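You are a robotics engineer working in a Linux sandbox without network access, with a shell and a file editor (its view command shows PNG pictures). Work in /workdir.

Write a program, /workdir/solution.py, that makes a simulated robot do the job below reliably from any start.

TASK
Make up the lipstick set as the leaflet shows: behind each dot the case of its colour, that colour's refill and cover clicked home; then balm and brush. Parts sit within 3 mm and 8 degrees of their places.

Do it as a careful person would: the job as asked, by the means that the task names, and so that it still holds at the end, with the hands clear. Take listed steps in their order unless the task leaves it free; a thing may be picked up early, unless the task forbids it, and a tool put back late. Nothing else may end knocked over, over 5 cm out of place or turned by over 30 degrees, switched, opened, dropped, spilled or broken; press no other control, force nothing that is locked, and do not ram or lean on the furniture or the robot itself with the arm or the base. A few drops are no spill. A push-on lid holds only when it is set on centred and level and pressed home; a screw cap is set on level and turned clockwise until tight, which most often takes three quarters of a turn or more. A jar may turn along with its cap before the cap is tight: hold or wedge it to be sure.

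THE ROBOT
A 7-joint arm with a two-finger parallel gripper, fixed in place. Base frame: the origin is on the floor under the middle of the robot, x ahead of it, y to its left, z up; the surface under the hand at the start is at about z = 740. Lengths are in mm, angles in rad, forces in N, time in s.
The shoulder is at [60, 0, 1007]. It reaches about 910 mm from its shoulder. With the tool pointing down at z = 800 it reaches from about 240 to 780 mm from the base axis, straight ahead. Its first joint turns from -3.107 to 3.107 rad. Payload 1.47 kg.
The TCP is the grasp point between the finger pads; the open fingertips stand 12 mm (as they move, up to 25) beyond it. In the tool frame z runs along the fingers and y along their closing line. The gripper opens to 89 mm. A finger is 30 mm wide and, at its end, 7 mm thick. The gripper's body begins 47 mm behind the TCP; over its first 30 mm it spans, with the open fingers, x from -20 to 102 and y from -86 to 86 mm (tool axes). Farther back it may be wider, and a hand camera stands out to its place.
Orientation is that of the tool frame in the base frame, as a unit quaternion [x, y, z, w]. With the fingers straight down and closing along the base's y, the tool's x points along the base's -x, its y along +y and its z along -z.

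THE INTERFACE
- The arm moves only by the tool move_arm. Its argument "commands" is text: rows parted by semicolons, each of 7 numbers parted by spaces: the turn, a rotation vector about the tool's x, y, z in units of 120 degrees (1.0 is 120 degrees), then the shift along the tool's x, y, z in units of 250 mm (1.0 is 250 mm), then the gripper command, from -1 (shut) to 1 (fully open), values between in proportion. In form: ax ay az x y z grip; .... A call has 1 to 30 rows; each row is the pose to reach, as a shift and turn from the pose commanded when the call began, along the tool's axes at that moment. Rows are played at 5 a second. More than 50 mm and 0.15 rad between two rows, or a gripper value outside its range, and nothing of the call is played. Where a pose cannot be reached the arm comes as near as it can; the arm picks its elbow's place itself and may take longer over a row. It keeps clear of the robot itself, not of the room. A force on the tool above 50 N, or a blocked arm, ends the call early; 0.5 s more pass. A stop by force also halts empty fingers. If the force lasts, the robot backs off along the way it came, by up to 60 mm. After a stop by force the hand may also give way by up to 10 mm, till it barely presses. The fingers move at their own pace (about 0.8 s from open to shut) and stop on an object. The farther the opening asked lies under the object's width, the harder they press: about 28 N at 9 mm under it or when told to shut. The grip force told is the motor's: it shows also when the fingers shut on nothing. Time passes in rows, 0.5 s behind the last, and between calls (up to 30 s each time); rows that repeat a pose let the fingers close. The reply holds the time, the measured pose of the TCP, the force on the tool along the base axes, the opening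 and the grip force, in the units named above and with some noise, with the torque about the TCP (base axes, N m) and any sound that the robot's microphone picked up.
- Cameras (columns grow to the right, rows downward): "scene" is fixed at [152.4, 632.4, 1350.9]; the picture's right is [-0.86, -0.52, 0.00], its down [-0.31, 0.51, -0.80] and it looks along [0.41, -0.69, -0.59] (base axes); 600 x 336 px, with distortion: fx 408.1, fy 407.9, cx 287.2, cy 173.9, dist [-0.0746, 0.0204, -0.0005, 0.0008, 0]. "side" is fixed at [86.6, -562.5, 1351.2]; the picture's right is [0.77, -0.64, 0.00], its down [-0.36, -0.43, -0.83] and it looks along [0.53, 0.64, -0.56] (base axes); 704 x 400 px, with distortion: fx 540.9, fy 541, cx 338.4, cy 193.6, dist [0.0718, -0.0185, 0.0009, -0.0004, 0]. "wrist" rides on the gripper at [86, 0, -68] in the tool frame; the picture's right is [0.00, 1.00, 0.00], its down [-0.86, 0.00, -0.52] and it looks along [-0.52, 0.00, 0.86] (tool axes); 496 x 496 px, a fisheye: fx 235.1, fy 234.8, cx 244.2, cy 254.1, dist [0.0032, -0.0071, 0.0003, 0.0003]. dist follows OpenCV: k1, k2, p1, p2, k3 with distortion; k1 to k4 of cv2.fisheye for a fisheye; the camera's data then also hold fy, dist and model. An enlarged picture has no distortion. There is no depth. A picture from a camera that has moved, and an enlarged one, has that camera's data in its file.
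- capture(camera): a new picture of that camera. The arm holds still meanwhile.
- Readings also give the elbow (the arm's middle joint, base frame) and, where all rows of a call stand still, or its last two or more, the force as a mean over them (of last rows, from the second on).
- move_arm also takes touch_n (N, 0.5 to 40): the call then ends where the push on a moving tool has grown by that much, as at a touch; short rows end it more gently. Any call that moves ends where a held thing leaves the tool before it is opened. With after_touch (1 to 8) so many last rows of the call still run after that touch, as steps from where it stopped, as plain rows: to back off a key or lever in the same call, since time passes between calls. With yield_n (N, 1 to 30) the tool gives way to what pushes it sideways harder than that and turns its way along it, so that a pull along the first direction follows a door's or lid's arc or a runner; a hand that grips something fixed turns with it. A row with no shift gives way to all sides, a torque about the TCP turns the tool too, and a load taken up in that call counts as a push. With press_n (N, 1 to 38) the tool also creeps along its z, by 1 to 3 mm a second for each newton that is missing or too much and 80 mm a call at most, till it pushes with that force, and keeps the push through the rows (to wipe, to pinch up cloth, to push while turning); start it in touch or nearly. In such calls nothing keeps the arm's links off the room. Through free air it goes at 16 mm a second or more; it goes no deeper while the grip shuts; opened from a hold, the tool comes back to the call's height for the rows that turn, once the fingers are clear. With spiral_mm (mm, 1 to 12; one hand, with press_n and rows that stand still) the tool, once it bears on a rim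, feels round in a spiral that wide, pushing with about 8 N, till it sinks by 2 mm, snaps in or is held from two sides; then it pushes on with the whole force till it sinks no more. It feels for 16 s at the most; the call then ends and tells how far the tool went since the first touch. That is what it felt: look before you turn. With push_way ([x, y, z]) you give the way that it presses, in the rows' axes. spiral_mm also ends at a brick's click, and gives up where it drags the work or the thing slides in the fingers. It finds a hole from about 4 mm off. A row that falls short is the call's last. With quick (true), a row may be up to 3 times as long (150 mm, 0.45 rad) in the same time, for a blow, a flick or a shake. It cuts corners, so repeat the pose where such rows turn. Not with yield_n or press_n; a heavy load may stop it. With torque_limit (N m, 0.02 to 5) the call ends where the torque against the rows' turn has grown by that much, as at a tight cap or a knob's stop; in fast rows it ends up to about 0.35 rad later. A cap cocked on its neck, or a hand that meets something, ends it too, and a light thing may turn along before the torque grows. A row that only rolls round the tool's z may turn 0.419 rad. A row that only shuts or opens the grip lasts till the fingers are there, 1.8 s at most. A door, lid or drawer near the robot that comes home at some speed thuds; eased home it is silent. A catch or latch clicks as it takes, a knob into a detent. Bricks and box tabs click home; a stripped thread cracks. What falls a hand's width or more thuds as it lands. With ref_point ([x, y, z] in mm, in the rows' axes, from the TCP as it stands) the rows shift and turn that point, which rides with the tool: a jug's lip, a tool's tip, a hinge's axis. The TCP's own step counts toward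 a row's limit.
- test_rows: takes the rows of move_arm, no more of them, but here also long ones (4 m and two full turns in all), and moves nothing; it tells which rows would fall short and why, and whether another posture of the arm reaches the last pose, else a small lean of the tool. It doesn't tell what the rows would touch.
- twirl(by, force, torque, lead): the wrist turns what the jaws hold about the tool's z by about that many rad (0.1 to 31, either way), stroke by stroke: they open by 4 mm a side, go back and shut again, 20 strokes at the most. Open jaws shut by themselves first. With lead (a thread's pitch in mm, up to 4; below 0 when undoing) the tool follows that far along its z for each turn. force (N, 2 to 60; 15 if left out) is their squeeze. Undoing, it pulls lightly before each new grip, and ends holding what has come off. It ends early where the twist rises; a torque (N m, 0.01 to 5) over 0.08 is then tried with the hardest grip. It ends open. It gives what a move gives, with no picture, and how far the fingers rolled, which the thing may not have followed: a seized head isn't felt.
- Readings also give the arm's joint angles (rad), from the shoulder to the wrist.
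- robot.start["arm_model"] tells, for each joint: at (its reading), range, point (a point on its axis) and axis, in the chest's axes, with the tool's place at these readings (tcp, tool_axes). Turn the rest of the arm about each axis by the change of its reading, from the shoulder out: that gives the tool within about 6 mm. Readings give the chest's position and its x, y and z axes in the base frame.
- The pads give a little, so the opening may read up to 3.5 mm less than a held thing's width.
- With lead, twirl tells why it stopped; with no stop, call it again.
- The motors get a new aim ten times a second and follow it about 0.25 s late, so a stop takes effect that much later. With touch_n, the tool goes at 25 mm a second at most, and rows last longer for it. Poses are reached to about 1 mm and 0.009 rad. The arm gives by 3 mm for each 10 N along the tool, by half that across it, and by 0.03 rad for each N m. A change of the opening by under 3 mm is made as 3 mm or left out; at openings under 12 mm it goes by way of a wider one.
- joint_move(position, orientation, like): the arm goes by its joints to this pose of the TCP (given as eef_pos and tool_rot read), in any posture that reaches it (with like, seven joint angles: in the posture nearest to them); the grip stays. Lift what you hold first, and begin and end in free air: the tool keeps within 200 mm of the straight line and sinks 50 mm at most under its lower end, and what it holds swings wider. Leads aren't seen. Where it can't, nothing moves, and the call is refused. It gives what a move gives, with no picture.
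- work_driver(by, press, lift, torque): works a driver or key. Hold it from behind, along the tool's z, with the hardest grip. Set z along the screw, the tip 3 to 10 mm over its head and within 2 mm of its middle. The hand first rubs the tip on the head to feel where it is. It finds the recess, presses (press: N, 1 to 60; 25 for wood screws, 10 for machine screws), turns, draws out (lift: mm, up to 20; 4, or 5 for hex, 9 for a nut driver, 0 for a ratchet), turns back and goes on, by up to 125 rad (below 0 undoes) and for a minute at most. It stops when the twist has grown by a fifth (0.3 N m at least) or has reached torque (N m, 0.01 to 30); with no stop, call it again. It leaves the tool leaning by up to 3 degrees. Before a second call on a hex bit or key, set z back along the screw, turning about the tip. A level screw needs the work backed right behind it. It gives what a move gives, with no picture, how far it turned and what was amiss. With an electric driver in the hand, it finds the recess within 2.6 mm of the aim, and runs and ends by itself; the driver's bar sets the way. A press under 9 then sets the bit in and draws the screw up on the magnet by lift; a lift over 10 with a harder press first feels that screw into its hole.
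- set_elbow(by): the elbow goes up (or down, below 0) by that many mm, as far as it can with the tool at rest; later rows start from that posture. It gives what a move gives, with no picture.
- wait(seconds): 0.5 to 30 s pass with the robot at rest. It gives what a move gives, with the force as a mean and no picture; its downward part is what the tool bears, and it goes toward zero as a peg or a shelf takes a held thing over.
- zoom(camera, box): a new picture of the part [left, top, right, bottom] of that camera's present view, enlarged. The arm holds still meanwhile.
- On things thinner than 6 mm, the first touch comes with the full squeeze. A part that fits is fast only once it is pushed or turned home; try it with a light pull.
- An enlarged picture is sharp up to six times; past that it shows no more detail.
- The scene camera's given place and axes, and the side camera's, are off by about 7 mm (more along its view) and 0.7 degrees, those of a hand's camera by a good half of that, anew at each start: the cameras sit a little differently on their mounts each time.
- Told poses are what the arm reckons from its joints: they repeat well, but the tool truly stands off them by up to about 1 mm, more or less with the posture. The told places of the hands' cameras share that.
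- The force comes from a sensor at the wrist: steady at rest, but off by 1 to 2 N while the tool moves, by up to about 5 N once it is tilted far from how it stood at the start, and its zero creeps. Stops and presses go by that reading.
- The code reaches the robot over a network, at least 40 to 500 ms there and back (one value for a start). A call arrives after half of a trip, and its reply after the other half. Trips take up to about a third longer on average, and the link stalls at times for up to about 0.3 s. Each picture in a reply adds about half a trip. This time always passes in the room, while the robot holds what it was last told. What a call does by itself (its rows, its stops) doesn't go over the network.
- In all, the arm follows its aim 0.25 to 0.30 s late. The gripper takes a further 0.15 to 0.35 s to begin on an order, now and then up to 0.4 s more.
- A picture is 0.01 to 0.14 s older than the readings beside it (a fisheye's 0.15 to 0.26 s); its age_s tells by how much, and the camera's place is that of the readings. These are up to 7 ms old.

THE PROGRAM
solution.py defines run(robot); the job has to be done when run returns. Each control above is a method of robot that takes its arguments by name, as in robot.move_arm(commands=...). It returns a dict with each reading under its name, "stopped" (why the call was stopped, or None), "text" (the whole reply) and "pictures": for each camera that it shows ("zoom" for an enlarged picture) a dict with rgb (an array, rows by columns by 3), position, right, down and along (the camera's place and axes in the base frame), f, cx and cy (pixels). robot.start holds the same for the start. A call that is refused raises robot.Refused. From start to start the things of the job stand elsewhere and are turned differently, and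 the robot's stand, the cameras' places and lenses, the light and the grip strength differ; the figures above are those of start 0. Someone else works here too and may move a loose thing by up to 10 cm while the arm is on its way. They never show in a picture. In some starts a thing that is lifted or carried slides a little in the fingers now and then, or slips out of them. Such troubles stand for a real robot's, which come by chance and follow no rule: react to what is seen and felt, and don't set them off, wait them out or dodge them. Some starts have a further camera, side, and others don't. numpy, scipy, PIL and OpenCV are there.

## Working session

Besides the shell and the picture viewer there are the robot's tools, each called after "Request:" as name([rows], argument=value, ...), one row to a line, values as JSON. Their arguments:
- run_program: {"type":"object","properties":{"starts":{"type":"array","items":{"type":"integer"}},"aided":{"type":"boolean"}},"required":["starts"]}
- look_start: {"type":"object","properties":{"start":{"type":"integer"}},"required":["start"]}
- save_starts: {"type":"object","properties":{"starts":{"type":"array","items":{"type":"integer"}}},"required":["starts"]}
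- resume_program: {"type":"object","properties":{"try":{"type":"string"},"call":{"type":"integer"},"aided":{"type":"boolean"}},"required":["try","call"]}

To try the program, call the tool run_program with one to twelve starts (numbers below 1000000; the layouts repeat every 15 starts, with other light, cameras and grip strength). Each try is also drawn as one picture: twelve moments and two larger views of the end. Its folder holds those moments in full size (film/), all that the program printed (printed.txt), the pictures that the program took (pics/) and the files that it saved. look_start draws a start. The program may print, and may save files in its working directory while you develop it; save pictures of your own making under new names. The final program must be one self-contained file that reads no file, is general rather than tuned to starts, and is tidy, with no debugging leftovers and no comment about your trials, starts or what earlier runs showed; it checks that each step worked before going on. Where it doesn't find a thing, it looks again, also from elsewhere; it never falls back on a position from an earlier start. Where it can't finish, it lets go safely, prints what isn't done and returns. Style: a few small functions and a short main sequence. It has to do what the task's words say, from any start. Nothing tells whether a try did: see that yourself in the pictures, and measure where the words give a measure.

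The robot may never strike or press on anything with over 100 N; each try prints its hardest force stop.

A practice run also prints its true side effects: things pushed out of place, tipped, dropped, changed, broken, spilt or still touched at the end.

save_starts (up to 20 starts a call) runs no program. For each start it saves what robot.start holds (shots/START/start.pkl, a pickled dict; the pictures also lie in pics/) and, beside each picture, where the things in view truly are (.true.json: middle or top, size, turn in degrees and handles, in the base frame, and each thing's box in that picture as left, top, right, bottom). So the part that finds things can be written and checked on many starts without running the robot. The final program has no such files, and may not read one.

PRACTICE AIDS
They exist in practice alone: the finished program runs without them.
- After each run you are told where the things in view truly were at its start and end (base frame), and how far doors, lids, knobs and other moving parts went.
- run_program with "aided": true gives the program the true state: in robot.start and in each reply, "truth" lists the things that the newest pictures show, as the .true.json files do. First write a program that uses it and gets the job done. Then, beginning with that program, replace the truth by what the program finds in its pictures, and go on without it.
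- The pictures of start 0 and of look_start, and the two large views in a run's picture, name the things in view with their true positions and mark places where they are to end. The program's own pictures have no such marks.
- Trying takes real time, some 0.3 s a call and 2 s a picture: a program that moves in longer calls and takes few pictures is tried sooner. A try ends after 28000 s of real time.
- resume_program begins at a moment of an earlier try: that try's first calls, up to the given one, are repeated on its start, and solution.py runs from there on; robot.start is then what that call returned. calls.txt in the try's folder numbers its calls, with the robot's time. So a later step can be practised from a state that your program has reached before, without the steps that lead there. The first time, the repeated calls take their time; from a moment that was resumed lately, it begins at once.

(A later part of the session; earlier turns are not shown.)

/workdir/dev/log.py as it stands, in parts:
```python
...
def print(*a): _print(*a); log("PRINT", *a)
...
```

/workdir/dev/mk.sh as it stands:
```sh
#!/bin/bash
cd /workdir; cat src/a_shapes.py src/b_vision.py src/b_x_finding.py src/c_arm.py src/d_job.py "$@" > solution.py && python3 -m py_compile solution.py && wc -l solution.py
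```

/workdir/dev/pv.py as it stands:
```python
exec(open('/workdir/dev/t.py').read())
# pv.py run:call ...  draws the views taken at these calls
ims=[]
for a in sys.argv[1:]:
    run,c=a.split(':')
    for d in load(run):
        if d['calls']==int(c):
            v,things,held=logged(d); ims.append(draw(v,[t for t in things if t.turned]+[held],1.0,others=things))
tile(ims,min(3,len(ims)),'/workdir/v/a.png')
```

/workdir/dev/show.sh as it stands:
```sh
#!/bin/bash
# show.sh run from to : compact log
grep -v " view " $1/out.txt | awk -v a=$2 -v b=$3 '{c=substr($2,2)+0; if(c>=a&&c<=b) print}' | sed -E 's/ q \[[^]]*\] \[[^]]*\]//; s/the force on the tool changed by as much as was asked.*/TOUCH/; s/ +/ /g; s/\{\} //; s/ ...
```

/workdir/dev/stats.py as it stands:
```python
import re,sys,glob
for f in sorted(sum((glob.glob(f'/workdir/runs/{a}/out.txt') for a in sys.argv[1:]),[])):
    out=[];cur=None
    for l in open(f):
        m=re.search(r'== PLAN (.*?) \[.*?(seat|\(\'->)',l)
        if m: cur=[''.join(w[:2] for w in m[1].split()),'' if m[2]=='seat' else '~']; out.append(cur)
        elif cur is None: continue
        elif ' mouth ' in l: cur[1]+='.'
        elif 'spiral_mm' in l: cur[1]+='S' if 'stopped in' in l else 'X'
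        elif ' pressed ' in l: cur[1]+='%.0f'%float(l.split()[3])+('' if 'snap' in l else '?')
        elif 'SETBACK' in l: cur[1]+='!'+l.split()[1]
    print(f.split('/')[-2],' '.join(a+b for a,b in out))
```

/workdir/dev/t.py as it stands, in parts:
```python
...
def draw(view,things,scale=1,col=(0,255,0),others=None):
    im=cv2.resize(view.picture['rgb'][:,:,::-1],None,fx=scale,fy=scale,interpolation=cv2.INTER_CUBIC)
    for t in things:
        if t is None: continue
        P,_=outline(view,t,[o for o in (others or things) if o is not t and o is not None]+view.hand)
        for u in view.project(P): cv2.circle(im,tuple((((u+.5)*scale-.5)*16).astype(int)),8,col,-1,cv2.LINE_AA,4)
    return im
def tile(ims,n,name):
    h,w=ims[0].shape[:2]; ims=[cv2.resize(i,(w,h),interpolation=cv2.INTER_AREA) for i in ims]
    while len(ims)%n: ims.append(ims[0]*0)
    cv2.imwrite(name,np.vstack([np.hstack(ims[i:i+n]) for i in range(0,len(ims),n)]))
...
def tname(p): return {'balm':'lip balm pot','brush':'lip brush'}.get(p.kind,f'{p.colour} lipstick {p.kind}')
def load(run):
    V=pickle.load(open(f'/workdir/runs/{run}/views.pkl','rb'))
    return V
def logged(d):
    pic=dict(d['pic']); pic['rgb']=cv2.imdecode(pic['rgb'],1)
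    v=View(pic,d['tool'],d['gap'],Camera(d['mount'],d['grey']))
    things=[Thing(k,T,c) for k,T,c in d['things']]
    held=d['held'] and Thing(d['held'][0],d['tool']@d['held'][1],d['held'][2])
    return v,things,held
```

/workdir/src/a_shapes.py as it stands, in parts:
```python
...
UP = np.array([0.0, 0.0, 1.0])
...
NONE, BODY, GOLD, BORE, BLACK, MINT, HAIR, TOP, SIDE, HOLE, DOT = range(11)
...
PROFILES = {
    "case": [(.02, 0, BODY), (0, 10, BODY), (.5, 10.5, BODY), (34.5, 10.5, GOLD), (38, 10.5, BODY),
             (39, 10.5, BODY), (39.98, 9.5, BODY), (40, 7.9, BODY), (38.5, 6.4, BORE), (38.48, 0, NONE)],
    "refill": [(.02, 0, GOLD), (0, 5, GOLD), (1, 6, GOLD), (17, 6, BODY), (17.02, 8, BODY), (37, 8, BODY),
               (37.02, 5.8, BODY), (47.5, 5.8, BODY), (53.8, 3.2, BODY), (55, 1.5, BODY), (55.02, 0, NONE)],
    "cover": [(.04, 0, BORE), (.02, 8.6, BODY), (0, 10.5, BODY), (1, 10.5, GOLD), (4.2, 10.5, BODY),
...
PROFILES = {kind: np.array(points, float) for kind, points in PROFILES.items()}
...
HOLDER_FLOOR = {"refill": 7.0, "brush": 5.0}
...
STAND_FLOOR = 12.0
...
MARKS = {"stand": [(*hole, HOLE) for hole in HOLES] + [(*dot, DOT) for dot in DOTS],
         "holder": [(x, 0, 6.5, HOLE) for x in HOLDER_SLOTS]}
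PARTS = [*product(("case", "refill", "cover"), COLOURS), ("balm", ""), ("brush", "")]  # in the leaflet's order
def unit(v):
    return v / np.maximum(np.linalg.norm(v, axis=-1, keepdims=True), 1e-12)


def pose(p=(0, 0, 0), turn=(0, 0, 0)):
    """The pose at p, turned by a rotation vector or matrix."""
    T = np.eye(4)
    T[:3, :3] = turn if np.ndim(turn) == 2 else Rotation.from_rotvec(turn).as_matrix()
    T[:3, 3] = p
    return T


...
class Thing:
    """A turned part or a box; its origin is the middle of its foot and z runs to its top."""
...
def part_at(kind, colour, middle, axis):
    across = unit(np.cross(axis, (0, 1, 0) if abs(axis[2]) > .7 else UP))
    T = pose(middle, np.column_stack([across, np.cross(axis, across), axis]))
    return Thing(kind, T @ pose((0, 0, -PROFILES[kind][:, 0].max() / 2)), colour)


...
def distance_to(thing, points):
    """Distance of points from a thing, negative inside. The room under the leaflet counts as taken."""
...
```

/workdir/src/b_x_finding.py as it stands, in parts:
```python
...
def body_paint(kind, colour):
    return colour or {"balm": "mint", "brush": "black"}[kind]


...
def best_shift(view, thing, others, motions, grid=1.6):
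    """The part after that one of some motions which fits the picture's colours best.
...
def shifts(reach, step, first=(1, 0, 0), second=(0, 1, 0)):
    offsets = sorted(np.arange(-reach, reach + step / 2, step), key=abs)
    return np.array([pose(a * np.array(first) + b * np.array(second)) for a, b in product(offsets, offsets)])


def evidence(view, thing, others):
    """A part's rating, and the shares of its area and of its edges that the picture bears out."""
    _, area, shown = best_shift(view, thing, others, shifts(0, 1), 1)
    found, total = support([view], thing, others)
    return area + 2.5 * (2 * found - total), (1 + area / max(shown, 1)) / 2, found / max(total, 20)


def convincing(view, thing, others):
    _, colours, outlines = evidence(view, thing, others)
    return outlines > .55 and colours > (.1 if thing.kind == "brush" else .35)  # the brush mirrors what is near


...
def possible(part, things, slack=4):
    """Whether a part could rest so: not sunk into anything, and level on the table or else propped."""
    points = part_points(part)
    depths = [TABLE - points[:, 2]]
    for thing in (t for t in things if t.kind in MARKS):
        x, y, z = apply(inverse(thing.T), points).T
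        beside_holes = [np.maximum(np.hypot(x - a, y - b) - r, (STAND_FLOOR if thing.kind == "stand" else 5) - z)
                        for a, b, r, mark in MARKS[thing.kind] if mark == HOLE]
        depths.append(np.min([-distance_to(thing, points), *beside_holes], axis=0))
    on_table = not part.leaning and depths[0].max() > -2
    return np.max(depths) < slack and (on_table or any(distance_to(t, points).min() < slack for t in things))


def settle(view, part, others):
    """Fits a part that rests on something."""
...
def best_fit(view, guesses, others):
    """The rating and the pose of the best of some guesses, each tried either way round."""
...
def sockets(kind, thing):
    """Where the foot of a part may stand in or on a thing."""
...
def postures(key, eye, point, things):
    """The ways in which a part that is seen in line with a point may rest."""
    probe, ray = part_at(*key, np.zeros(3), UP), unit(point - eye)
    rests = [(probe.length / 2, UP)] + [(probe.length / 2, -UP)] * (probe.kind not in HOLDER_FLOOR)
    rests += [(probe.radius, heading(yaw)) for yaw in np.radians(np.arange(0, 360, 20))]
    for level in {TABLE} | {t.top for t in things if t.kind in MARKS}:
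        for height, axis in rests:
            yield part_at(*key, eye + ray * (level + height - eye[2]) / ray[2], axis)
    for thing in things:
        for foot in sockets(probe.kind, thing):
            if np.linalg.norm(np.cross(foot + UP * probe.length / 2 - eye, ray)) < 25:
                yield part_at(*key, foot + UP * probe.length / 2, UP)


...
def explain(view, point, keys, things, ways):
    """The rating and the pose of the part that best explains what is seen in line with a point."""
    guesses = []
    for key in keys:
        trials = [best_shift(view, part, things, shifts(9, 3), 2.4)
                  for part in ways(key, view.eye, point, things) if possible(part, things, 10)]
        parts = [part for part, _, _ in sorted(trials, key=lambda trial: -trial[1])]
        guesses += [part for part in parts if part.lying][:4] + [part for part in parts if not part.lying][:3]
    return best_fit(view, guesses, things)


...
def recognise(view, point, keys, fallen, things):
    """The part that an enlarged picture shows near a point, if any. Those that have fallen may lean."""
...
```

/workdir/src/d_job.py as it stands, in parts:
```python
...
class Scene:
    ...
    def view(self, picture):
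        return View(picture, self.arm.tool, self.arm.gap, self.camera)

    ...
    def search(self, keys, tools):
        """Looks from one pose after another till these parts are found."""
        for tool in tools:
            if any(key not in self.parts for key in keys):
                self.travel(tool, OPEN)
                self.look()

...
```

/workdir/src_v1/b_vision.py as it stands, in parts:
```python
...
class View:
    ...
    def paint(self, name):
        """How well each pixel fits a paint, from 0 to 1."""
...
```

Request:
run_program(starts=[13,15,16,18], aided=true)

```text
start 13: the program ran to its end; ended at 1342 s after 671 calls; force stops 0; side effects: none; picture: runs/017_start13/film.png
truly, at the start (base frame, mm): lipstick stand middle [458.0, -10.0, 755.0], turned 173.0 degrees; red lipstick case middle [492.0, 174.0, 760.0], turned -79.0 degrees; pink lipstick case middle [566.0, 95.0, 760.0], turned -94.0 degrees; orange lipstick case middle [549.0, 352.0, 760.0], turned -94.0 degrees; purple lipstick case middle [411.0, 214.0, 760.0], turned -56.0 degrees; lip brush middle [667.0, -403.0, 795.0], turned -76.0 degrees; lip balm pot middle [416.0, -218.0, 758.0], turned 38.0 degrees; red lipstick refill middle [630.0, -258.0, 775.0], turned -76.0 degrees; red lipstick cover middle [618.0, 218.0, 762.0], turned -61.0 degrees; pink lipstick refill middle [666.0, -469.0, 748.0], turned -128.0 degrees; pink lipstick cover middle [494.0, 294.0, 762.0], turned -56.0 degrees; orange lipstick refill middle [618.0, -209.0, 775.0], turned -76.0 degrees; orange lipstick cover middle [636.0, 99.0, 762.0], turned -118.0 degrees; purple lipstick refill middle [643.0, -306.0, 775.0], turned -76.0 degrees; purple lipstick cover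 middle [663.0, 374.0, 750.0], turned 6.0 degrees
truly, at the end (base frame, mm): lipstick stand middle [458.0, -10.0, 755.0], turned 173.0 degrees; red lipstick case middle [534.0, -6.0, 772.0], turned -94.0 degrees; pink lipstick case middle [484.0, 0.0, 772.0], turned -46.0 degrees; orange lipstick case middle [435.0, 7.0, 772.0], turned -124.0 degrees; purple lipstick case middle [384.0, 13.0, 772.0], turned -85.0 degrees; lip brush middle [504.0, -46.0, 802.0], turned -1.0 degrees; lip balm pot middle [405.0, -33.0, 770.0], turned -14.0 degrees; red lipstick refill middle [534.0, -6.0, 803.0], turned -50.0 degrees; red lipstick cover middle [534.0, -6.0, 815.0], turned -76.0 degrees; pink lipstick refill middle [484.0, 0.0, 803.0], turned -44.0 degrees; pink lipstick cover middle [484.0, 0.0, 815.0], turned -85.0 degrees; orange lipstick refill middle [435.0, 7.0, 803.0], turned -106.0 degrees; orange lipstick cover middle [435.0, 7.0, 815.0], turned 136.0 degrees; purple lipstick refill middle [384.0, 13.0, 803.0], turned -45.0 degrees; purple lipstick cover middle [384.0, 13.0, 815.0], turned 88.0 degrees; leaflet middle [833.0, 87.0, 873.0], turned -81.0 degrees
c97 TEST DROP pink case
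c233 TEST DROP orange refill
c338 TEST DROP pink refill
c409 TEST DROP red refill
c434 things have moved
c551 TEST DROP orange cover
The set is made up.
clock 1342 cpu 133 views 183

start 15: the program ran to its end; ended at 997 s after 630 calls; force stops 0; side effects: none; picture: runs/017_start15/film.png
truly, at the start (base frame, mm): lipstick stand middle [530.0, 31.0, 755.0], turned 160.0 degrees; red lipstick case middle [626.0, 161.0, 760.0], turned -65.0 degrees; pink lipstick case middle [534.0, 150.0, 760.0], turned -81.0 degrees; orange lipstick case middle [536.0, 300.0, 760.0], turned -88.0 degrees; purple lipstick case middle [698.0, 86.0, 760.0], turned 172.0 degrees; lip brush middle [569.0, -335.0, 795.0], turned -75.0 degrees; lip balm pot middle [692.0, 24.0, 758.0], turned -62.0 degrees; red lipstick refill middle [531.0, -189.0, 775.0], turned -75.0 degrees; red lipstick cover middle [659.0, 206.0, 750.0], turned -1.0 degrees; pink lipstick refill middle [556.0, -286.0, 775.0], turned -75.0 degrees; pink lipstick cover middle [585.0, 273.0, 762.0], turned -98.0 degrees; orange lipstick refill middle [647.0, -146.0, 748.0], turned 49.0 degrees; orange lipstick cover middle [565.0, 193.0, 762.0], turned -115.0 degrees; purple lipstick refill middle [544.0, -238.0, 775.0], turned -75.0 degrees; purple lipstick cover middle [575.0, 352.0, 750.0], turned -14.0 degrees; refill holder middle [544.0, -238.0, 752.0], turned -75.0 degrees
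truly, at the end (base frame, mm): lipstick stand middle [530.0, 31.0, 755.0], turned 161.0 degrees; red lipstick case middle [606.0, 19.0, 772.0], turned 126.0 degrees; pink lipstick case middle [559.0, 36.0, 772.0], turned -96.0 degrees; orange lipstick case middle [512.0, 52.0, 772.0], turned -118.0 degrees; purple lipstick case middle [464.0, 69.0, 772.0], turned 32.0 degrees; lip brush middle [568.0, -15.0, 802.0], turned 14.0 degrees; lip balm pot middle [473.0, 20.0, 770.0], turned 178.0 degrees; red lipstick refill middle [606.0, 19.0, 803.0], turned -60.0 degrees; red lipstick cover middle [606.0, 19.0, 815.0], turned 91.0 degrees; pink lipstick refill middle [559.0, 36.0, 803.0], turned -63.0 degrees; pink lipstick cover middle [559.0, 36.0, 815.0], turned -128.0 degrees; orange lipstick refill middle [512.0, 52.0, 803.0], turned 42.0 degrees; orange lipstick cover middle [512.0, 52.0, 815.0], turned -130.0 degrees; purple lipstick refill middle [464.0, 69.0, 803.0], turned -30.0 degrees; purple lipstick cover middle [464.0, 69.0, 815.0], turned 104.0 degrees; refill holder middle [543.0, -238.0, 752.0], turned -75.0 degrees
c54 TEST DROP purple case
c158 TEST DROP red case
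c257 TEST DROP orange refill
c294 TEST DROP pink refill
c364 it is not where it was
c427 TEST DROP purple cover
The set is made up.
clock 997 cpu 133 views 175

start 16: the program ran to its end; ended at 1023 s after 620 calls; force stops 0; side effects: none; picture: runs/017_start16/film.png
truly, at the start (base frame, mm): lipstick stand middle [458.0, -12.0, 755.0], turned 97.0 degrees; red lipstick case middle [561.0, 323.0, 760.0], turned -64.0 degrees; pink lipstick case middle [441.0, 192.0, 760.0], turned 122.0 degrees; orange lipstick case middle [456.0, 323.0, 760.0], turned -81.0 degrees; purple lipstick case middle [522.0, 243.0, 760.0], turned 134.0 degrees; lip brush middle [609.0, -276.0, 795.0], turned -104.0 degrees; lip balm pot middle [635.0, 50.0, 758.0], turned 105.0 degrees; red lipstick refill middle [644.0, -131.0, 775.0], turned -104.0 degrees; red lipstick cover middle [565.0, 172.0, 750.0], turned 99.0 degrees; pink lipstick refill middle [615.0, -414.0, 748.0], turned -67.0 degrees; pink lipstick cover middle [604.0, 283.0, 762.0], turned -106.0 degrees; orange lipstick refill middle [656.0, -82.0, 775.0], turned -104.0 degrees; orange lipstick cover middle [638.0, 132.0, 750.0], turned -177.0 degrees; purple lipstick refill middle [632.0, -179.0, 775.0], turned -104.0 degrees; purple lipstick cover middle [667.0, 349.0, 762.0], turned -74.0 degrees; refill holder middle [632.0, -179.0, 752.0], turned -104.0 degrees
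truly, at the end (base frame, mm): lipstick stand middle [458.0, -12.0, 755.0], turned 97.0 degrees; red lipstick case middle [482.0, -85.0, 772.0], turned -139.0 degrees; pink lipstick case middle [476.0, -35.0, 772.0], turned 48.0 degrees; orange lipstick case middle [469.0, 14.0, 772.0], turned -173.0 degrees; purple lipstick case middle [463.0, 64.0, 772.0], turned 119.0 degrees; lip brush middle [435.0, -66.0, 802.0], turned -26.0 degrees; lip balm pot middle [424.0, 34.0, 770.0], turned 105.0 degrees; red lipstick refill middle [482.0, -85.0, 803.0], turned -29.0 degrees; red lipstick cover middle [482.0, -85.0, 815.0], turned 60.0 degrees; pink lipstick refill middle [476.0, -35.0, 803.0], turned -136.0 degrees; pink lipstick cover middle [476.0, -35.0, 815.0], turned -108.0 degrees; orange lipstick refill middle [469.0, 14.0, 803.0], turned 180.0 degrees; orange lipstick cover middle [469.0, 14.0, 815.0], turned 156.0 degrees; purple lipstick refill middle [463.0, 64.0, 803.0], turned -29.0 degrees; purple lipstick cover middle [463.0, 64.0, 815.0], turned -59.0 degrees; refill holder middle [631.0, -179.0, 752.0], turned -104.0 degrees
c136 it is not where it was
c248 TEST DROP red refill
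c380 TEST DROP orange cover
c420 TEST DROP pink cover
c557 TEST DROP brush
The set is made up.
clock 1022 cpu 105 views 172

start 18: the program ran to its end; ended at 1193 s after 646 calls; force stops 0; side effects: none; picture: runs/017_start18/film.png
truly, at the start (base frame, mm): lipstick stand middle [451.0, 17.0, 755.0], turned -15.0 degrees; red lipstick case middle [491.0, 280.0, 760.0], turned -85.0 degrees; pink lipstick case middle [607.0, 30.0, 760.0], turned -52.0 degrees; orange lipstick case middle [426.0, 316.0, 760.0], turned -59.0 degrees; purple lipstick case middle [429.0, 193.0, 760.0], turned -99.0 degrees; lip brush middle [448.0, -349.0, 795.0], turned -105.0 degrees; lip balm pot middle [663.0, -307.0, 758.0], turned -160.0 degrees; red lipstick refill middle [486.0, -204.0, 775.0], turned -105.0 degrees; red lipstick cover middle [506.0, 188.0, 750.0], turned 154.0 degrees; pink lipstick refill middle [461.0, -300.0, 775.0], turned -105.0 degrees; pink lipstick cover middle [555.0, 256.0, 762.0], turned -108.0 degrees; orange lipstick refill middle [621.0, -43.0, 748.0], turned 2.0 degrees; orange lipstick cover middle [591.0, 203.0, 762.0], turned -83.0 degrees; purple lipstick refill middle [474.0, -252.0, 775.0], turned -105.0 degrees; purple lipstick cover middle [743.0, 322.0, 762.0], turned -109.0 degrees; refill holder middle [474.0, -252.0, 752.0], turned -105.0 degrees
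truly, at the end (base frame, mm): lipstick stand middle [451.0, 17.0, 755.0], turned -15.0 degrees; red lipstick case middle [375.0, 22.0, 772.0], turned -115.0 degrees; pink lipstick case middle [423.0, 9.0, 772.0], turned -52.0 degrees; orange lipstick case middle [472.0, -4.0, 772.0], turned -104.0 degrees; purple lipstick case middle [520.0, -16.0, 772.0], turned -143.0 degrees; lip brush middle [411.0, 59.0, 802.0], turned 15.0 degrees; lip balm pot middle [507.0, 31.0, 770.0], turned -55.0 degrees; red lipstick refill middle [375.0, 22.0, 803.0], turned -132.0 degrees; red lipstick cover middle [375.0, 22.0, 815.0], turned 105.0 degrees; pink lipstick refill middle [423.0, 9.0, 803.0], turned -15.0 degrees; pink lipstick cover middle [423.0, 9.0, 815.0], turned -27.0 degrees; orange lipstick refill middle [472.0, -4.0, 803.0], turned -53.0 degrees; orange lipstick cover middle [472.0, -4.0, 815.0], turned -98.0 degrees; purple lipstick refill middle [520.0, -16.0, 803.0], turned -87.0 degrees; purple lipstick cover middle [520.0, -16.0, 815.0], turned 177.0 degrees; refill holder middle [473.0, -252.0, 752.0], turned -105.0 degrees
c53 TEST DROP purple case
c177 TEST DROP purple refill
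c262 it is not where it was
c341 TEST DROP red refill
c345 no grip reaches the red refill
c357 no grip reaches the red refill
c369 no grip reaches the red refill
c506 TEST DROP pink cover
The set is made up.
clock 1193 cpu 121 views 183
```

```bash
cd /workdir && f(){ dev/show.sh runs/$1 $2 $3 200 | grep -E "seen|SETBACK|PLAN|grip " | cut -c1-160; echo; }; f 017_start15 345 372; f 017_start16 130 142; f 017_start18 240 268; dev/show.sh runs/017_start18 345 372 200 | grep -E "touch|seen" | cut -c1-160; python3 dev/stats.py '017_*' | cut -c1-330
```

```text
 567.6 c347 grip pink refill foot [-0.24 -0. 45.3 ] -> [-0.42 0.11 45.3 ] turn [0. 0. 0.] [569.39 0.87 0.85] err [-2.07 -0.42 -0.49] tilt 0
 572.1 c349 grip pink refill foot [-0.42 0.11 45.3 ] -> [-0.4 0.19 45.29] turn [-0. 0. -0.] [570.99 0.87 0.84] err [-1.38 0.41 -0.38] tilt 0
 588.5 c361 == PLAN red refill [ 528.72 -187.36 774.51] [-15. -0. 0.] -> seat cost 0.0
 591.2 c364 SETBACK it is not where it was
 592.5 c367 seen red refill [ 522.29 -187.97 777.82] [ 0.91 -0.15 0.39] False [173.3 0.73 0.43] err [-8.71 1.03 2.82] tilt 0
 600.4 c370 seen red refill [ 529.07 -189.82 774.51] [0. 0. 1.] True [312.69 0.68 0.93] err [-1.93 -0.82 -0.49] tilt 0
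 600.4 c370 == PLAN red refill [ 529.07 -189.82 774.51] [-15. -0. 0.] -> seat cost 0.0

 219.4 c133 seen red case [481.07 -84.18 772.02] [0. 0. 1.] True [755.99 0.83 0.96] err [-0.93 0.82 0.02] tilt 0
 219.4 c133 == PLAN purple refill [ 632.63 -181.04 767.51] [-60. -0. 0.] -> seat cost 0.1
 222.4 c136 SETBACK it is not where it was
 224.1 c139 seen purple refill [ 631.32 -178.51 774.51] [0. 0. 1.] True [485.82 0.82 0.94] err [-0.68 0.49 -0.49] tilt 0
 224.1 c139 == PLAN purple refill [ 631.32 -178.51 774.51] [-60. -0. 0.] -> seat cost 0.1
 228.4 c142 seen purple refill [ 631.2 -178.35 774.51] [0. 0. 1.] True [484.12 0.81 0.95] err [-0.8 0.65 -0.49] tilt 0

 447.7 c242 == PLAN orange refill [620.84 -43.99 748. ] [2. 0. 0.] (->, array([640., -40., 748.]), array([0.07, 1. , 0. ])) cost 0.0
 450.5 c245 seen orange refill [620.37 -43.98 748. ] [-1. -0.04 0. ] True [798. 0.83 0.96] err [-0.63 -0.98 0. ] tilt 90
 465.8 c253 grip orange refill foot [27.43 0. 18.76] -> [27.06 0.21 18.79] turn [-0. -0.1 0. ] [630.33 0.86 0.92] err [ 0.15 0.58 -0.29] tilt 90
 477.2 c258 == PLAN orange refill [639.95 -39.72 748. ] [ 86. -40. -0.] (->, array([640. , -40. , 767.51]), array([0., 0., 1.])) cost 0.1
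 484.9 c262 seen orange refill [644.72 -45.33 748. ] [0.12 0.99 0. ] False [-65.19 0.63 0.19] err [-2.28 -4.33 0. ] tilt 90
 484.9 c262 SETBACK it is not where it was
 492.4 c267 seen orange refill [646.93 -40.89 748. ] [0.07 1. 0. ] True [870.5 0.88 0.92] err [-0.07 0.11 0. ] tilt 90
 492.4 c267 == PLAN orange refill [646.93 -40.89 748. ] [ 86. -40. 0.] (->, array([640. , -40. , 767.51]), array([0., 0., 1.])) cost 0.1

 634.8 c345 seen red refill [369.23 -28.19 748. ] [-0.98 0.21 0. ] True [323.58 0.7 0.89] err [-0.77 -0.19 0. ] tilt 90
 643.5 c348 seen red refill [370.11 -28.27 748. ] [-0.98 0.21 0. ] True [278.25 0.66 0.95] err [ 0.11 -0.27 0. ] tilt 90
 652.9 c350 mv 18 {touch_n: 4.0} [368.6 -37.3 786.1] [77.7 0.2 0.1] F [0.2 0.1 0.2] g 0.0 23.1 
 654.8 c351 mv 6 {touch_n: 3.5} [368.8 -37.6 780.4] [77.7 0.2 0.1] F [-0.3 0.3 0.9] g 0.0 22.6 stopped in row 5: TOUCH
 658.2 c353 mv 7 {touch_n: 10.0} [366.1 -48.7 780.3] [77.7 0.3 0. ] F [ 0.3 -0.3 3.2] g 0.0 22.1 
 661.7 c357 seen red refill [368.88 -33.23 748. ] [-0.99 0.17 0. ] True [489.92 0.81 0.81] err [0.88 0.77 0. ] tilt 90
 668.5 c360 seen red refill [368.91 -33.42 748. ] [-0.98 0.18 0. ] True [521.4 0.82 0.77] err [0.91 0.58 0. ] tilt 90
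 677.6 c362 mv 18 {touch_n: 4.0} [368.4 -40.6 786. ] [79.9 0.1 -0.2] F [-0.1 0. 0.4] g 0.0 22.7 
 679.5 c363 mv 6 {touch_n: 3.5} [368.7 -40.2 780.2] [79.9 0.1 -0.2] F [ 0.1 -0.1 0.5] g 0.0 22.7 stopped in row 5: TOUCH
 683.6 c365 mv 10 {touch_n: 10.0} [365.1 -56.9 780.4] [80. 0.1 -0.1] F [-1. 0.1 3.9] g 0.0 22.1 
 687.0 c369 seen red refill [366.76 -43.16 748. ] [-0.98 0.22 0. ] True [778.8 0.79 0.97] err [ 0.76 -0.16 0. ] tilt 90
 694.0 c372 seen red refill [366.87 -42.88 748. ] [-0.98 0.22 0. ] True [747.77 0.76 0.96] err [0.87 0.12 0. ] tilt 90
017_start13 puca. orca.. pica!c97 pica~ pica~ pica..S reca.. pure.16 orre!c233 orre~ orre~ orre.16 pire~ pire~ pire!c338 pire~ pire~ pire.13 rere!c409 rere~ rere~!c434 rere~ rere~ rere.15 puco~ puco..11 orco!c551 orco.16 pico.16 reco.16 ba. br.
017_start15 puca!c54 puca~ puca..X orca. pica.. reca!c158 reca~ reca.. pure.14 orre~ orre!c257 orre.14 pire!c294 pire~ pire~ pire.13 rere!c364 rere.15 puco~ puco!c427 puco~ puco~ puco.14 orco.14 pico.13 reco~ reco.13 ba. br.
017_start16 puca. orca. pica.. reca. pure!c136 pure.15 orre.14 pire~ pire.15 rere!c248 rere~ rere~ rere.15 puco.16 orco~ orco~ orco!c380 orco.16 pico!c420 pico~ pico.14 reco~ reco.15 ba. br!c557 br~ br~ br.
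017_start18 puca!c53 puca.. orca. pica.. reca.. pure!c177 pure~ pure~ pure.14 orre~ orre~!c262 orre~ orre.18 pire.14 rere!c341!c345!c357!c369 rere~ rere~ rere.15 puco.16 orco.14 pico!c506 pico~ pico.12 reco~ reco.17 ba. br.
```

```bash
cd /workdir && python3 - <<'E'
def sub(f,a,b):
    s=open(f).read(); assert s.count(a)==1,(f,a,s.count(a)); open(f,'w').write(s.replace(a,b))
F='src/b_x_finding.py'
sub(F,'''        beside_holes = [np.maximum(np.hypot(x - a, y - b) - r, (STAND_FLOOR if thing.kind == "stand" else 5) - z)
                        for a, b, r, mark in MARKS[thing.kind] if mark == HOLE]
        depths.append(np.min([-distance_to(thing, points), *beside_holes], axis=0))
''','''        floor = STAND_FLOOR if thing.kind == "stand" else HOLDER_FLOOR.get(part.kind, thing.length)
        beside_holes = [np.maximum(np.hypot(x - a, y - b) - r - 2.5, floor - z)
                        for a, b, r, mark in MARKS[thing.kind] if mark == HOLE]
        long, broad, high = thing.box
        depths.append(np.min([long / 2 - abs(x), broad / 2 - abs(y), high - z, *beside_holes], axis=0))
''')
E
cat > dev/t8.py <<'E'
"""replay every identification / measurement zoom of some runs through the present code"""
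exec(open('/workdir/dev/t.py').read())
import re
bad=n=0; errs=[]
for run in sys.argv[1:]:
    V=load(run); log=open(f'/workdir/runs/{run}/out.txt').read()
    for i,d in enumerate(V):
        if not d['args'] or d['held']: continue
        v,things,held=logged(d); point,rad=d['args']
        if rad in (48,75):
            m=re.search(r' c%d +seen (\w+) ?(\w*) \['%d['calls'],log)
            if not m: continue
            colour=m.group(1) if m.group(2) else ''; kind=m.group(2) or m.group(1)
            tr=d['truth'].get(tname(Thing(kind,None,colour)))
            if not tr or np.linalg.norm(np.cross(np.array(tr['centre'])-v.eye,unit(point-v.eye)))>30 or d['calls']>45: continue
            kin=[k for k in PARTS if body_paint(*k)==body_paint(kind,colour)]
            p=recognise(v,point,kin,[],things)
        else:
            p0=[t for t in things if t.turned and np.linalg.norm(t.middle-point)<.01]
            if not p0: continue
            others=[t for t in things if t is not p0[0]]; p=best_fit(v,p0,others)[1]; kind,colour=p0[0].key; tr=d['truth'].get(tname(p0[0]))
            if p and not convincing(v,p,others): p=None
        n+=1; e=None if not p else p.middle-d['truth'].get(tname(p),tr)['centre']
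        if p is None or np.abs(e).max()>2.8: bad+=1; print(run,d['calls'],rad,colour,kind,p and p.name,e,tr['centre'],tr['tilt'],flush=True)
print(n,bad)
E
(timeout 570 python3 dev/t8.py 017_start15 017_start16 017_start18 013_start5 013_start8 > /tmp/a.txt 2>&1 & timeout 570 python3 dev/t8.py 017_start13 013_start11 013_start14 014_start2 015_start9 > /tmp/b.txt 2>&1; wait; cat /tmp/a.txt /tmp/b.txt)
```

```text
017_start15 39 48 pink refill None None [556.0, -286.0, 775.0] 0
017_start15 541 42.510000000000005 red cover red cover [-3.59 -0.18  0.5 ] [659.0, 206.0, 750.0] 90
017_start16 136 47.510000000000005 purple refill None None [632.0, -179.0, 775.0] 0
017_start16 550 70.50999999999999  brush None None [608.0, -276.0, 795.0] 0
017_start18 36 48 pink refill None None [461.0, -300.0, 775.0] 0
017_start18 170 47.510000000000005 purple refill None None [474.0, -252.0, 775.0] 0
017_start18 262 47.510000000000005 orange refill None None [647.0, -41.0, 748.0] 90
013_start5 37 75  brush None None [562.0, -469.0, 795.0] 0
013_start8 34 48 purple refill None None [578.0, -391.0, 775.0] 0
226 9
013_start11 22 48 orange cover None None [580.0, 135.0, 750.0] 90
014_start2 35 48 pink refill pink refill [ 0.29 -2.91 -0.49] [701.0, -306.0, 775.0] 0
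015_start9 60 40.0 purple case None None [497.0, -111.0, 781.0] 70
015_start9 67 40.0 purple case purple case [ 3.17 -1.66 -0.73] [497.0, -111.0, 781.0] 70
220 4
```

```bash
cd /workdir && for a in 017_start15:39 017_start18:36 013_start8:34 013_start5:37 013_start11:22 017_start16:550 017_start18:170; do r=${a%:*}; c=${a#*:}; dev/show.sh runs/$r $c $c 170 | grep seen | head -2; done; python3 dev/pv.py 017_start15:39 017_start18:36 013_start8:34 013_start5:37 013_start11:22 017_start16:550
```

```text
 68.9 c39 seen pink refill [ 555.61 -284.49 791.51] [0. 0. 1.] False [-214.05 0.43 0.27] err [-0.39 1.51 16.51] tilt 0
 76.9 c36 seen pink refill [ 448.72 -313.37 772. ] [0.78 0.62 0. ] False [-154.11 0.46 0.35] err [-12.28 -13.37 -3. ] tilt 0
 54.8 c34 seen purple refill [ 577.37 -401.24 772. ] [-0.1 -0.99 0. ] False [-30.31 0.44 0.54] err [ -0.63 -10.24 -3. ] tilt 0
 49.7 c37 seen brush [ 562.18 -470.91 770. ] [0.16 0.99 0. ] False [36.6 0.58 0.44] err [ 0.18 -1.91 -25. ] tilt 0
 34.9 c22 seen orange cover [575.55 144.39 750.5 ] [-0.34 0.94 0. ] False [83.11 0.65 0.13] err [-4.45 9.39 0.5 ] tilt 90
 897.3 c550 seen brush [ 604.84 -274.35 790.51] [0. 0. 1.] True [474.39 0.65 0.89] err [-3.16 1.65 -4.49] tilt 0
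 316.4 c170 seen purple refill [ 472.97 -250.02 767.51] [0. 0. 1.] True [268.36 0.83 0.55] err [-1.03 1.98 -7.49] tilt 0
```

View /workdir/v/a.png

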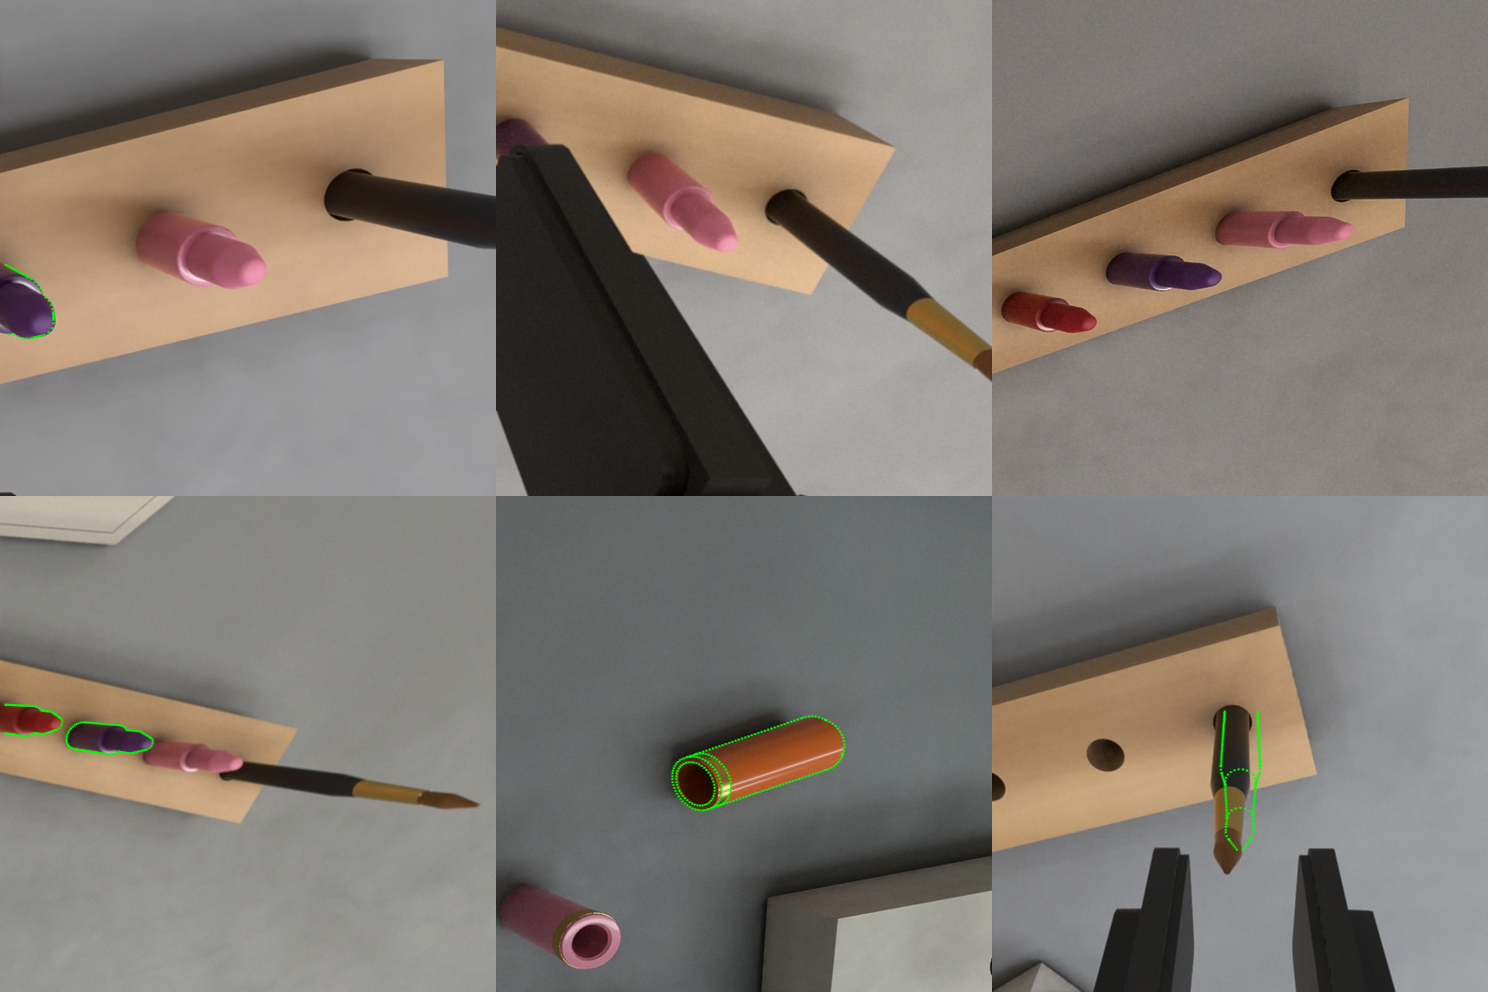

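```bash
cd /workdir && cat > dev/t6.py <<'E'
exec(open('/workdir/dev/t.py').read())
ims=[]
for run,c,key in (('017_start15',39,('refill','pink')),('017_start18',36,('refill','pink')),('013_start8',34,('refill','purple')),('013_start5',37,('brush',''))):
    d=[d for d in load(run) if d['calls']==c][0]; v,things,held=logged(d); point=d['args'][0]
    ho=[t for t in things if t.kind=='holder'][0]; tr=np.array(d['truth'][tname(Thing(key[0],None,key[1]))]['centre'])
    f=min(sockets(key[0],ho),key=lambda f:np.linalg.norm((f-tr)[:2])); p=part_at(*key,f+UP*PROFILES[key[0]][:,0].max()/2,UP)
    print(run,p.middle-tr,'ray',np.linalg.norm(np.cross(p.middle-v.eye,unit(point-v.eye))),possible(p,things),np.array(evidence(v,p,things)))
    q,a,s=best_shift(v,p,things,shifts(9,3),2.4); print('  shift',q.middle-p.middle,a,s)
    r=settle(v,q,things); print('  settle',r.middle-tr,possible(r,things),np.array(evidence(v,r,things)))
    r2=settle(v,p,things); print('  settle0',r2.middle-tr,possible(r2,things),np.array(evidence(v,r2,things)))
    im=draw(v,[p,ho],1.0,others=things+[p]); ims+=[im,cv2.cvtColor((v.paint(body_paint(*key))*255).astype(np.uint8),cv2.COLOR_GRAY2BGR)]
tile([cv2.resize(i,(380,380)) for i in ims],4,'v/a.png')
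E
python3 dev/t6.py
```

```text
017_start15 [-0.57 -0.11 -0.49] ray 6.766090189283657 True [74.57  0.53  0.6 ]
  shift [-3. -9.  0.] 54.60686 420.47999999999996
  settle [-1.93 -3.28 -0.49] True [75.38  0.58  0.52]
  settle0 [-1.23 -1.08 -0.49] True [309.45   0.58   1.  ]
017_start18 [ 0.16 -0.5  -0.49] ray 9.558967146365879 True [109.05   0.49   0.74]
  shift [-6. -6.  0.] 18.00123 483.84
  settle [-3.22 -4.49 -0.49] False [2.01 0.52 0.46]
  settle0 [-0.51 -1.26 -0.49] True [253.51   0.5    1.  ]
013_start8 [ 0.57 -0.13 -0.49] ray 8.733060485671201 True [190.29   0.49   0.88]
  shift [ 0. -9.  0.] -2.4263196 489.59999999999997
  settle [-0.47 -8.5  -0.49] False [-36.63   0.53   0.38]
  settle0 [ 0.31 -1.02 -0.49] True [265.83   0.51   1.  ]
013_start5 [0.3  0.09 0.51] ray 29.129308820590513 True [587.77   0.71   0.84]
  shift [ 0. -3.  0.] 352.484 737.28
  settle [-0.25 -2.51  0.51] True [735.85   0.74   0.96]
  settle0 [-0.23 -2.47  0.51] True [734.39   0.73   0.96]
```

View /workdir/v/a.png

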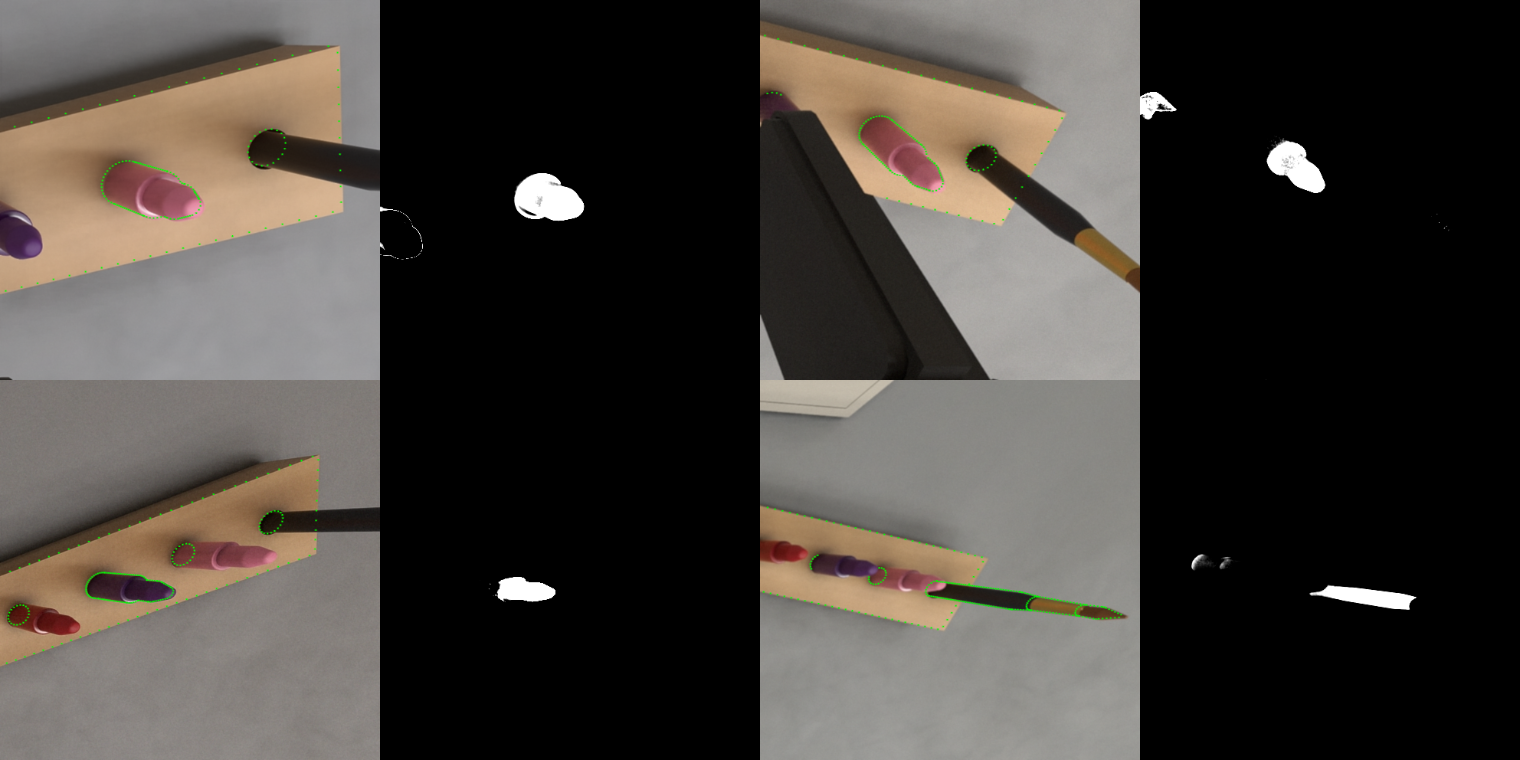

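```bash
cd /workdir && python3 - <<'E'
def sub(f,a,b):
    s=open(f).read(); assert s.count(a)==1,(f,a,s.count(a)); open(f,'w').write(s.replace(a,b))
F='src/b_x_finding.py'
sub(F,'''    for thing in things:
        for foot in sockets(probe.kind, thing):
            if np.linalg.norm(np.cross(foot + UP * probe.length / 2 - eye, ray)) < 25:
                yield part_at(*key, foot + UP * probe.length / 2, UP)
''','''

def socketed(key, eye, point, things):
    """The ways in which a part that is seen in line with a point may stand in a hole or on a case."""
    parts = [Thing(key[0], pose(foot), key[1]) for thing in things for foot in sockets(key[0], thing)]
    return [p for p in parts if np.linalg.norm(np.cross(p.middle - eye, unit(point - eye))) < 15 + p.length / 4]
''')
sub(F,'''[part for part in parts if not part.lying][:3]
''','''[part for part in parts if not part.lying][:3]
        guesses += socketed(key, view.eye, point, things)
''')
E
sed -i 's/^def postures(key, eye, point, things):\n    """The ways in which a part that is seen in line with a point may rest."""/X/' src/b_x_finding.py
(timeout 570 python3 dev/t8.py 017_start15 017_start16 017_start18 013_start5 013_start8 > /tmp/a.txt 2>&1 & timeout 570 python3 dev/t8.py 017_start13 013_start11 013_start14 014_start2 012_start9 > /tmp/b.txt 2>&1; wait; cat /tmp/a.txt /tmp/b.txt)
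```

```text
017_start15 541 42.510000000000005 red cover red cover [-3.59 -0.18  0.5 ] [659.0, 206.0, 750.0] 90
017_start16 136 47.510000000000005 purple refill None None [632.0, -179.0, 775.0] 0
017_start16 550 70.50999999999999  brush None None [608.0, -276.0, 795.0] 0
017_start18 170 47.510000000000005 purple refill None None [474.0, -252.0, 775.0] 0
017_start18 262 47.510000000000005 orange refill None None [647.0, -41.0, 748.0] 90
226 5
013_start11 22 48 orange cover None None [580.0, 135.0, 750.0] 90
210 1
```

```bash
cd /workdir && python3 - <<'E'
import pickle,numpy as np
for s in range(0,35,2):
    d=pickle.load(open(f'shots/{s}/start.pkl','rb')); m=d['arm_model']
    print(s,d['chest position'],d['eef_pos'],np.round(d['tool_rot'],2),list(d['pictures']),d['pictures']['wrist']['rgb'].shape,round(d['pictures']['wrist']['f']),d['pictures']['wrist'].get('model'))
E
awk 'length>116{print FILENAME": "FNR": "length}' src/*.py; cat src/a_shapes.py src/b_vision.py src/b_x_finding.py src/c_arm.py src/d_job.py > /tmp/all.py; python3 -m pyflakes /tmp/all.py 2>&1 | head; python3 - <<'E'
import re,ast
s=open('/tmp/all.py').read(); t=ast.parse(s)
names=[]
for n in ast.walk(t):
    if isinstance(n,(ast.FunctionDef,ast.ClassDef)): names.append(n.name)
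for n in t.body:
    if isinstance(n,ast.Assign):
        for x in ast.walk(n.targets[0]):
            if isinstance(x,ast.Name): names.append(x.id)
print([n for n in names if len(re.findall(r'\b'+n+r'\b',s))<2]); print(len(names))
print(sorted([(n.end_lineno-n.lineno+1,n.name) for n in ast.walk(t) if isinstance(n,ast.FunctionDef)])[-12:])
E
```

```text
0 [-0.1, 0.1, 1007.0] [474.7, -10.2, 1039.8] [0. 1. 0. 0.] ['scene', 'wrist', 'side'] (496, 496, 3) 235 fisheye
2 [0.1, -0.0, 1007.0] [454.6, 87.0, 1051.3] [0. 1. 0. 0.] ['scene', 'wrist', 'side'] (496, 496, 3) 235 fisheye
4 [-0.0, -0.0, 1006.8] [406.3, 293.4, 1032.8] [ 0.  1. -0.  0.] ['scene', 'wrist', 'side'] (496, 496, 3) 235 fisheye
6 [0.1, 0.0, 1007.0] [466.6, 259.5, 987.6] [0. 1. 0. 0.] ['scene', 'wrist', 'side'] (496, 496, 3) 235 fisheye
8 [0.1, 0.1, 1006.9] [454.4, -90.7, 1038.7] [ 0.  1. -0.  0.] ['scene', 'wrist', 'side'] (496, 496, 3) 235 fisheye
10 [-0.1, 0.0, 1007.1] [424.1, -324.6, 1028.7] [0. 1. 0. 0.] ['scene', 'wrist', 'side'] (496, 496, 3) 235 fisheye
12 [-0.1, 0.1, 1007.0] [450.3, -108.5, 1025.1] [0. 1. 0. 0.] ['scene', 'wrist', 'side'] (496, 496, 3) 235 fisheye
14 [0.1, 0.1, 1006.9] [376.6, 268.7, 1074.4] [0. 1. 0. 0.] ['scene', 'wrist', 'side'] (496, 496, 3) 235 fisheye
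16 [-0.0, 0.1, 1007.0] [451.2, -162.3, 1090.5] [-0.  1.  0. -0.] ['scene', 'wrist', 'side'] (496, 496, 3) 235 fisheye
18 [0.1, -0.1, 1007.1] [398.6, -37.7, 1037.9] [0. 1. 0. 0.] ['scene', 'wrist', 'side'] (496, 496, 3) 235 fisheye
20 [-0.1, 0.1, 1007.1] [492.0, -205.8, 1059.9] [0. 1. 0. 0.] ['scene', 'wrist', 'side'] (496, 496, 3) 235 fisheye
22 [0.2, 0.0, 1007.0] [351.6, -319.1, 1057.1] [0. 1. 0. 0.] ['scene', 'wrist', 'side'] (496, 496, 3) 235 fisheye
24 [-0.0, -0.1, 1006.9] [455.7, -81.9, 1056.7] [0. 1. 0. 0.] ['scene', 'wrist', 'side'] (496, 496, 3) 235 fisheye
26 [-0.1, 0.2, 1007.0] [404.1, 226.5, 1040.2] [0. 1. 0. 0.] ['scene', 'wrist', 'side'] (496, 496, 3) 235 fisheye
28 [-0.0, -0.0, 1006.9] [373.7, 162.7, 1048.6] [0. 1. 0. 0.] ['scene', 'wrist', 'side'] (496, 496, 3) 235 fisheye
30 [-0.1, -0.1, 1007.1] [452.8, 97.1, 1077.6] [0. 1. 0. 0.] ['scene', 'wrist', 'side'] (496, 496, 3) 235 fisheye
32 [0.1, 0.1, 1007.0] [385.4, -256.3, 1074.9] [0. 1. 0. 0.] ['scene', 'wrist', 'side'] (496, 496, 3) 235 fisheye
34 [-0.1, -0.1, 1007.1] [279.0, -270.2, 1063.7] [-0.  1.  0. -0.] ['scene', 'wrist', 'side'] (496, 496, 3) 235 fisheye
src/b_x_finding.py: 292: 117
python3.13: No module named pyflakes
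['run']
250
[(16, 'roll_out'), (16, 'rolling_stroke'), (16, 'run'), (17, 'advance'), (18, 'clear_route'), (19, 'edges'), (20, 'carry'), (20, 'enter'), (20, 'plan'), (20, 'survey'), (20, 'take'), (22, 'sightings')]
```

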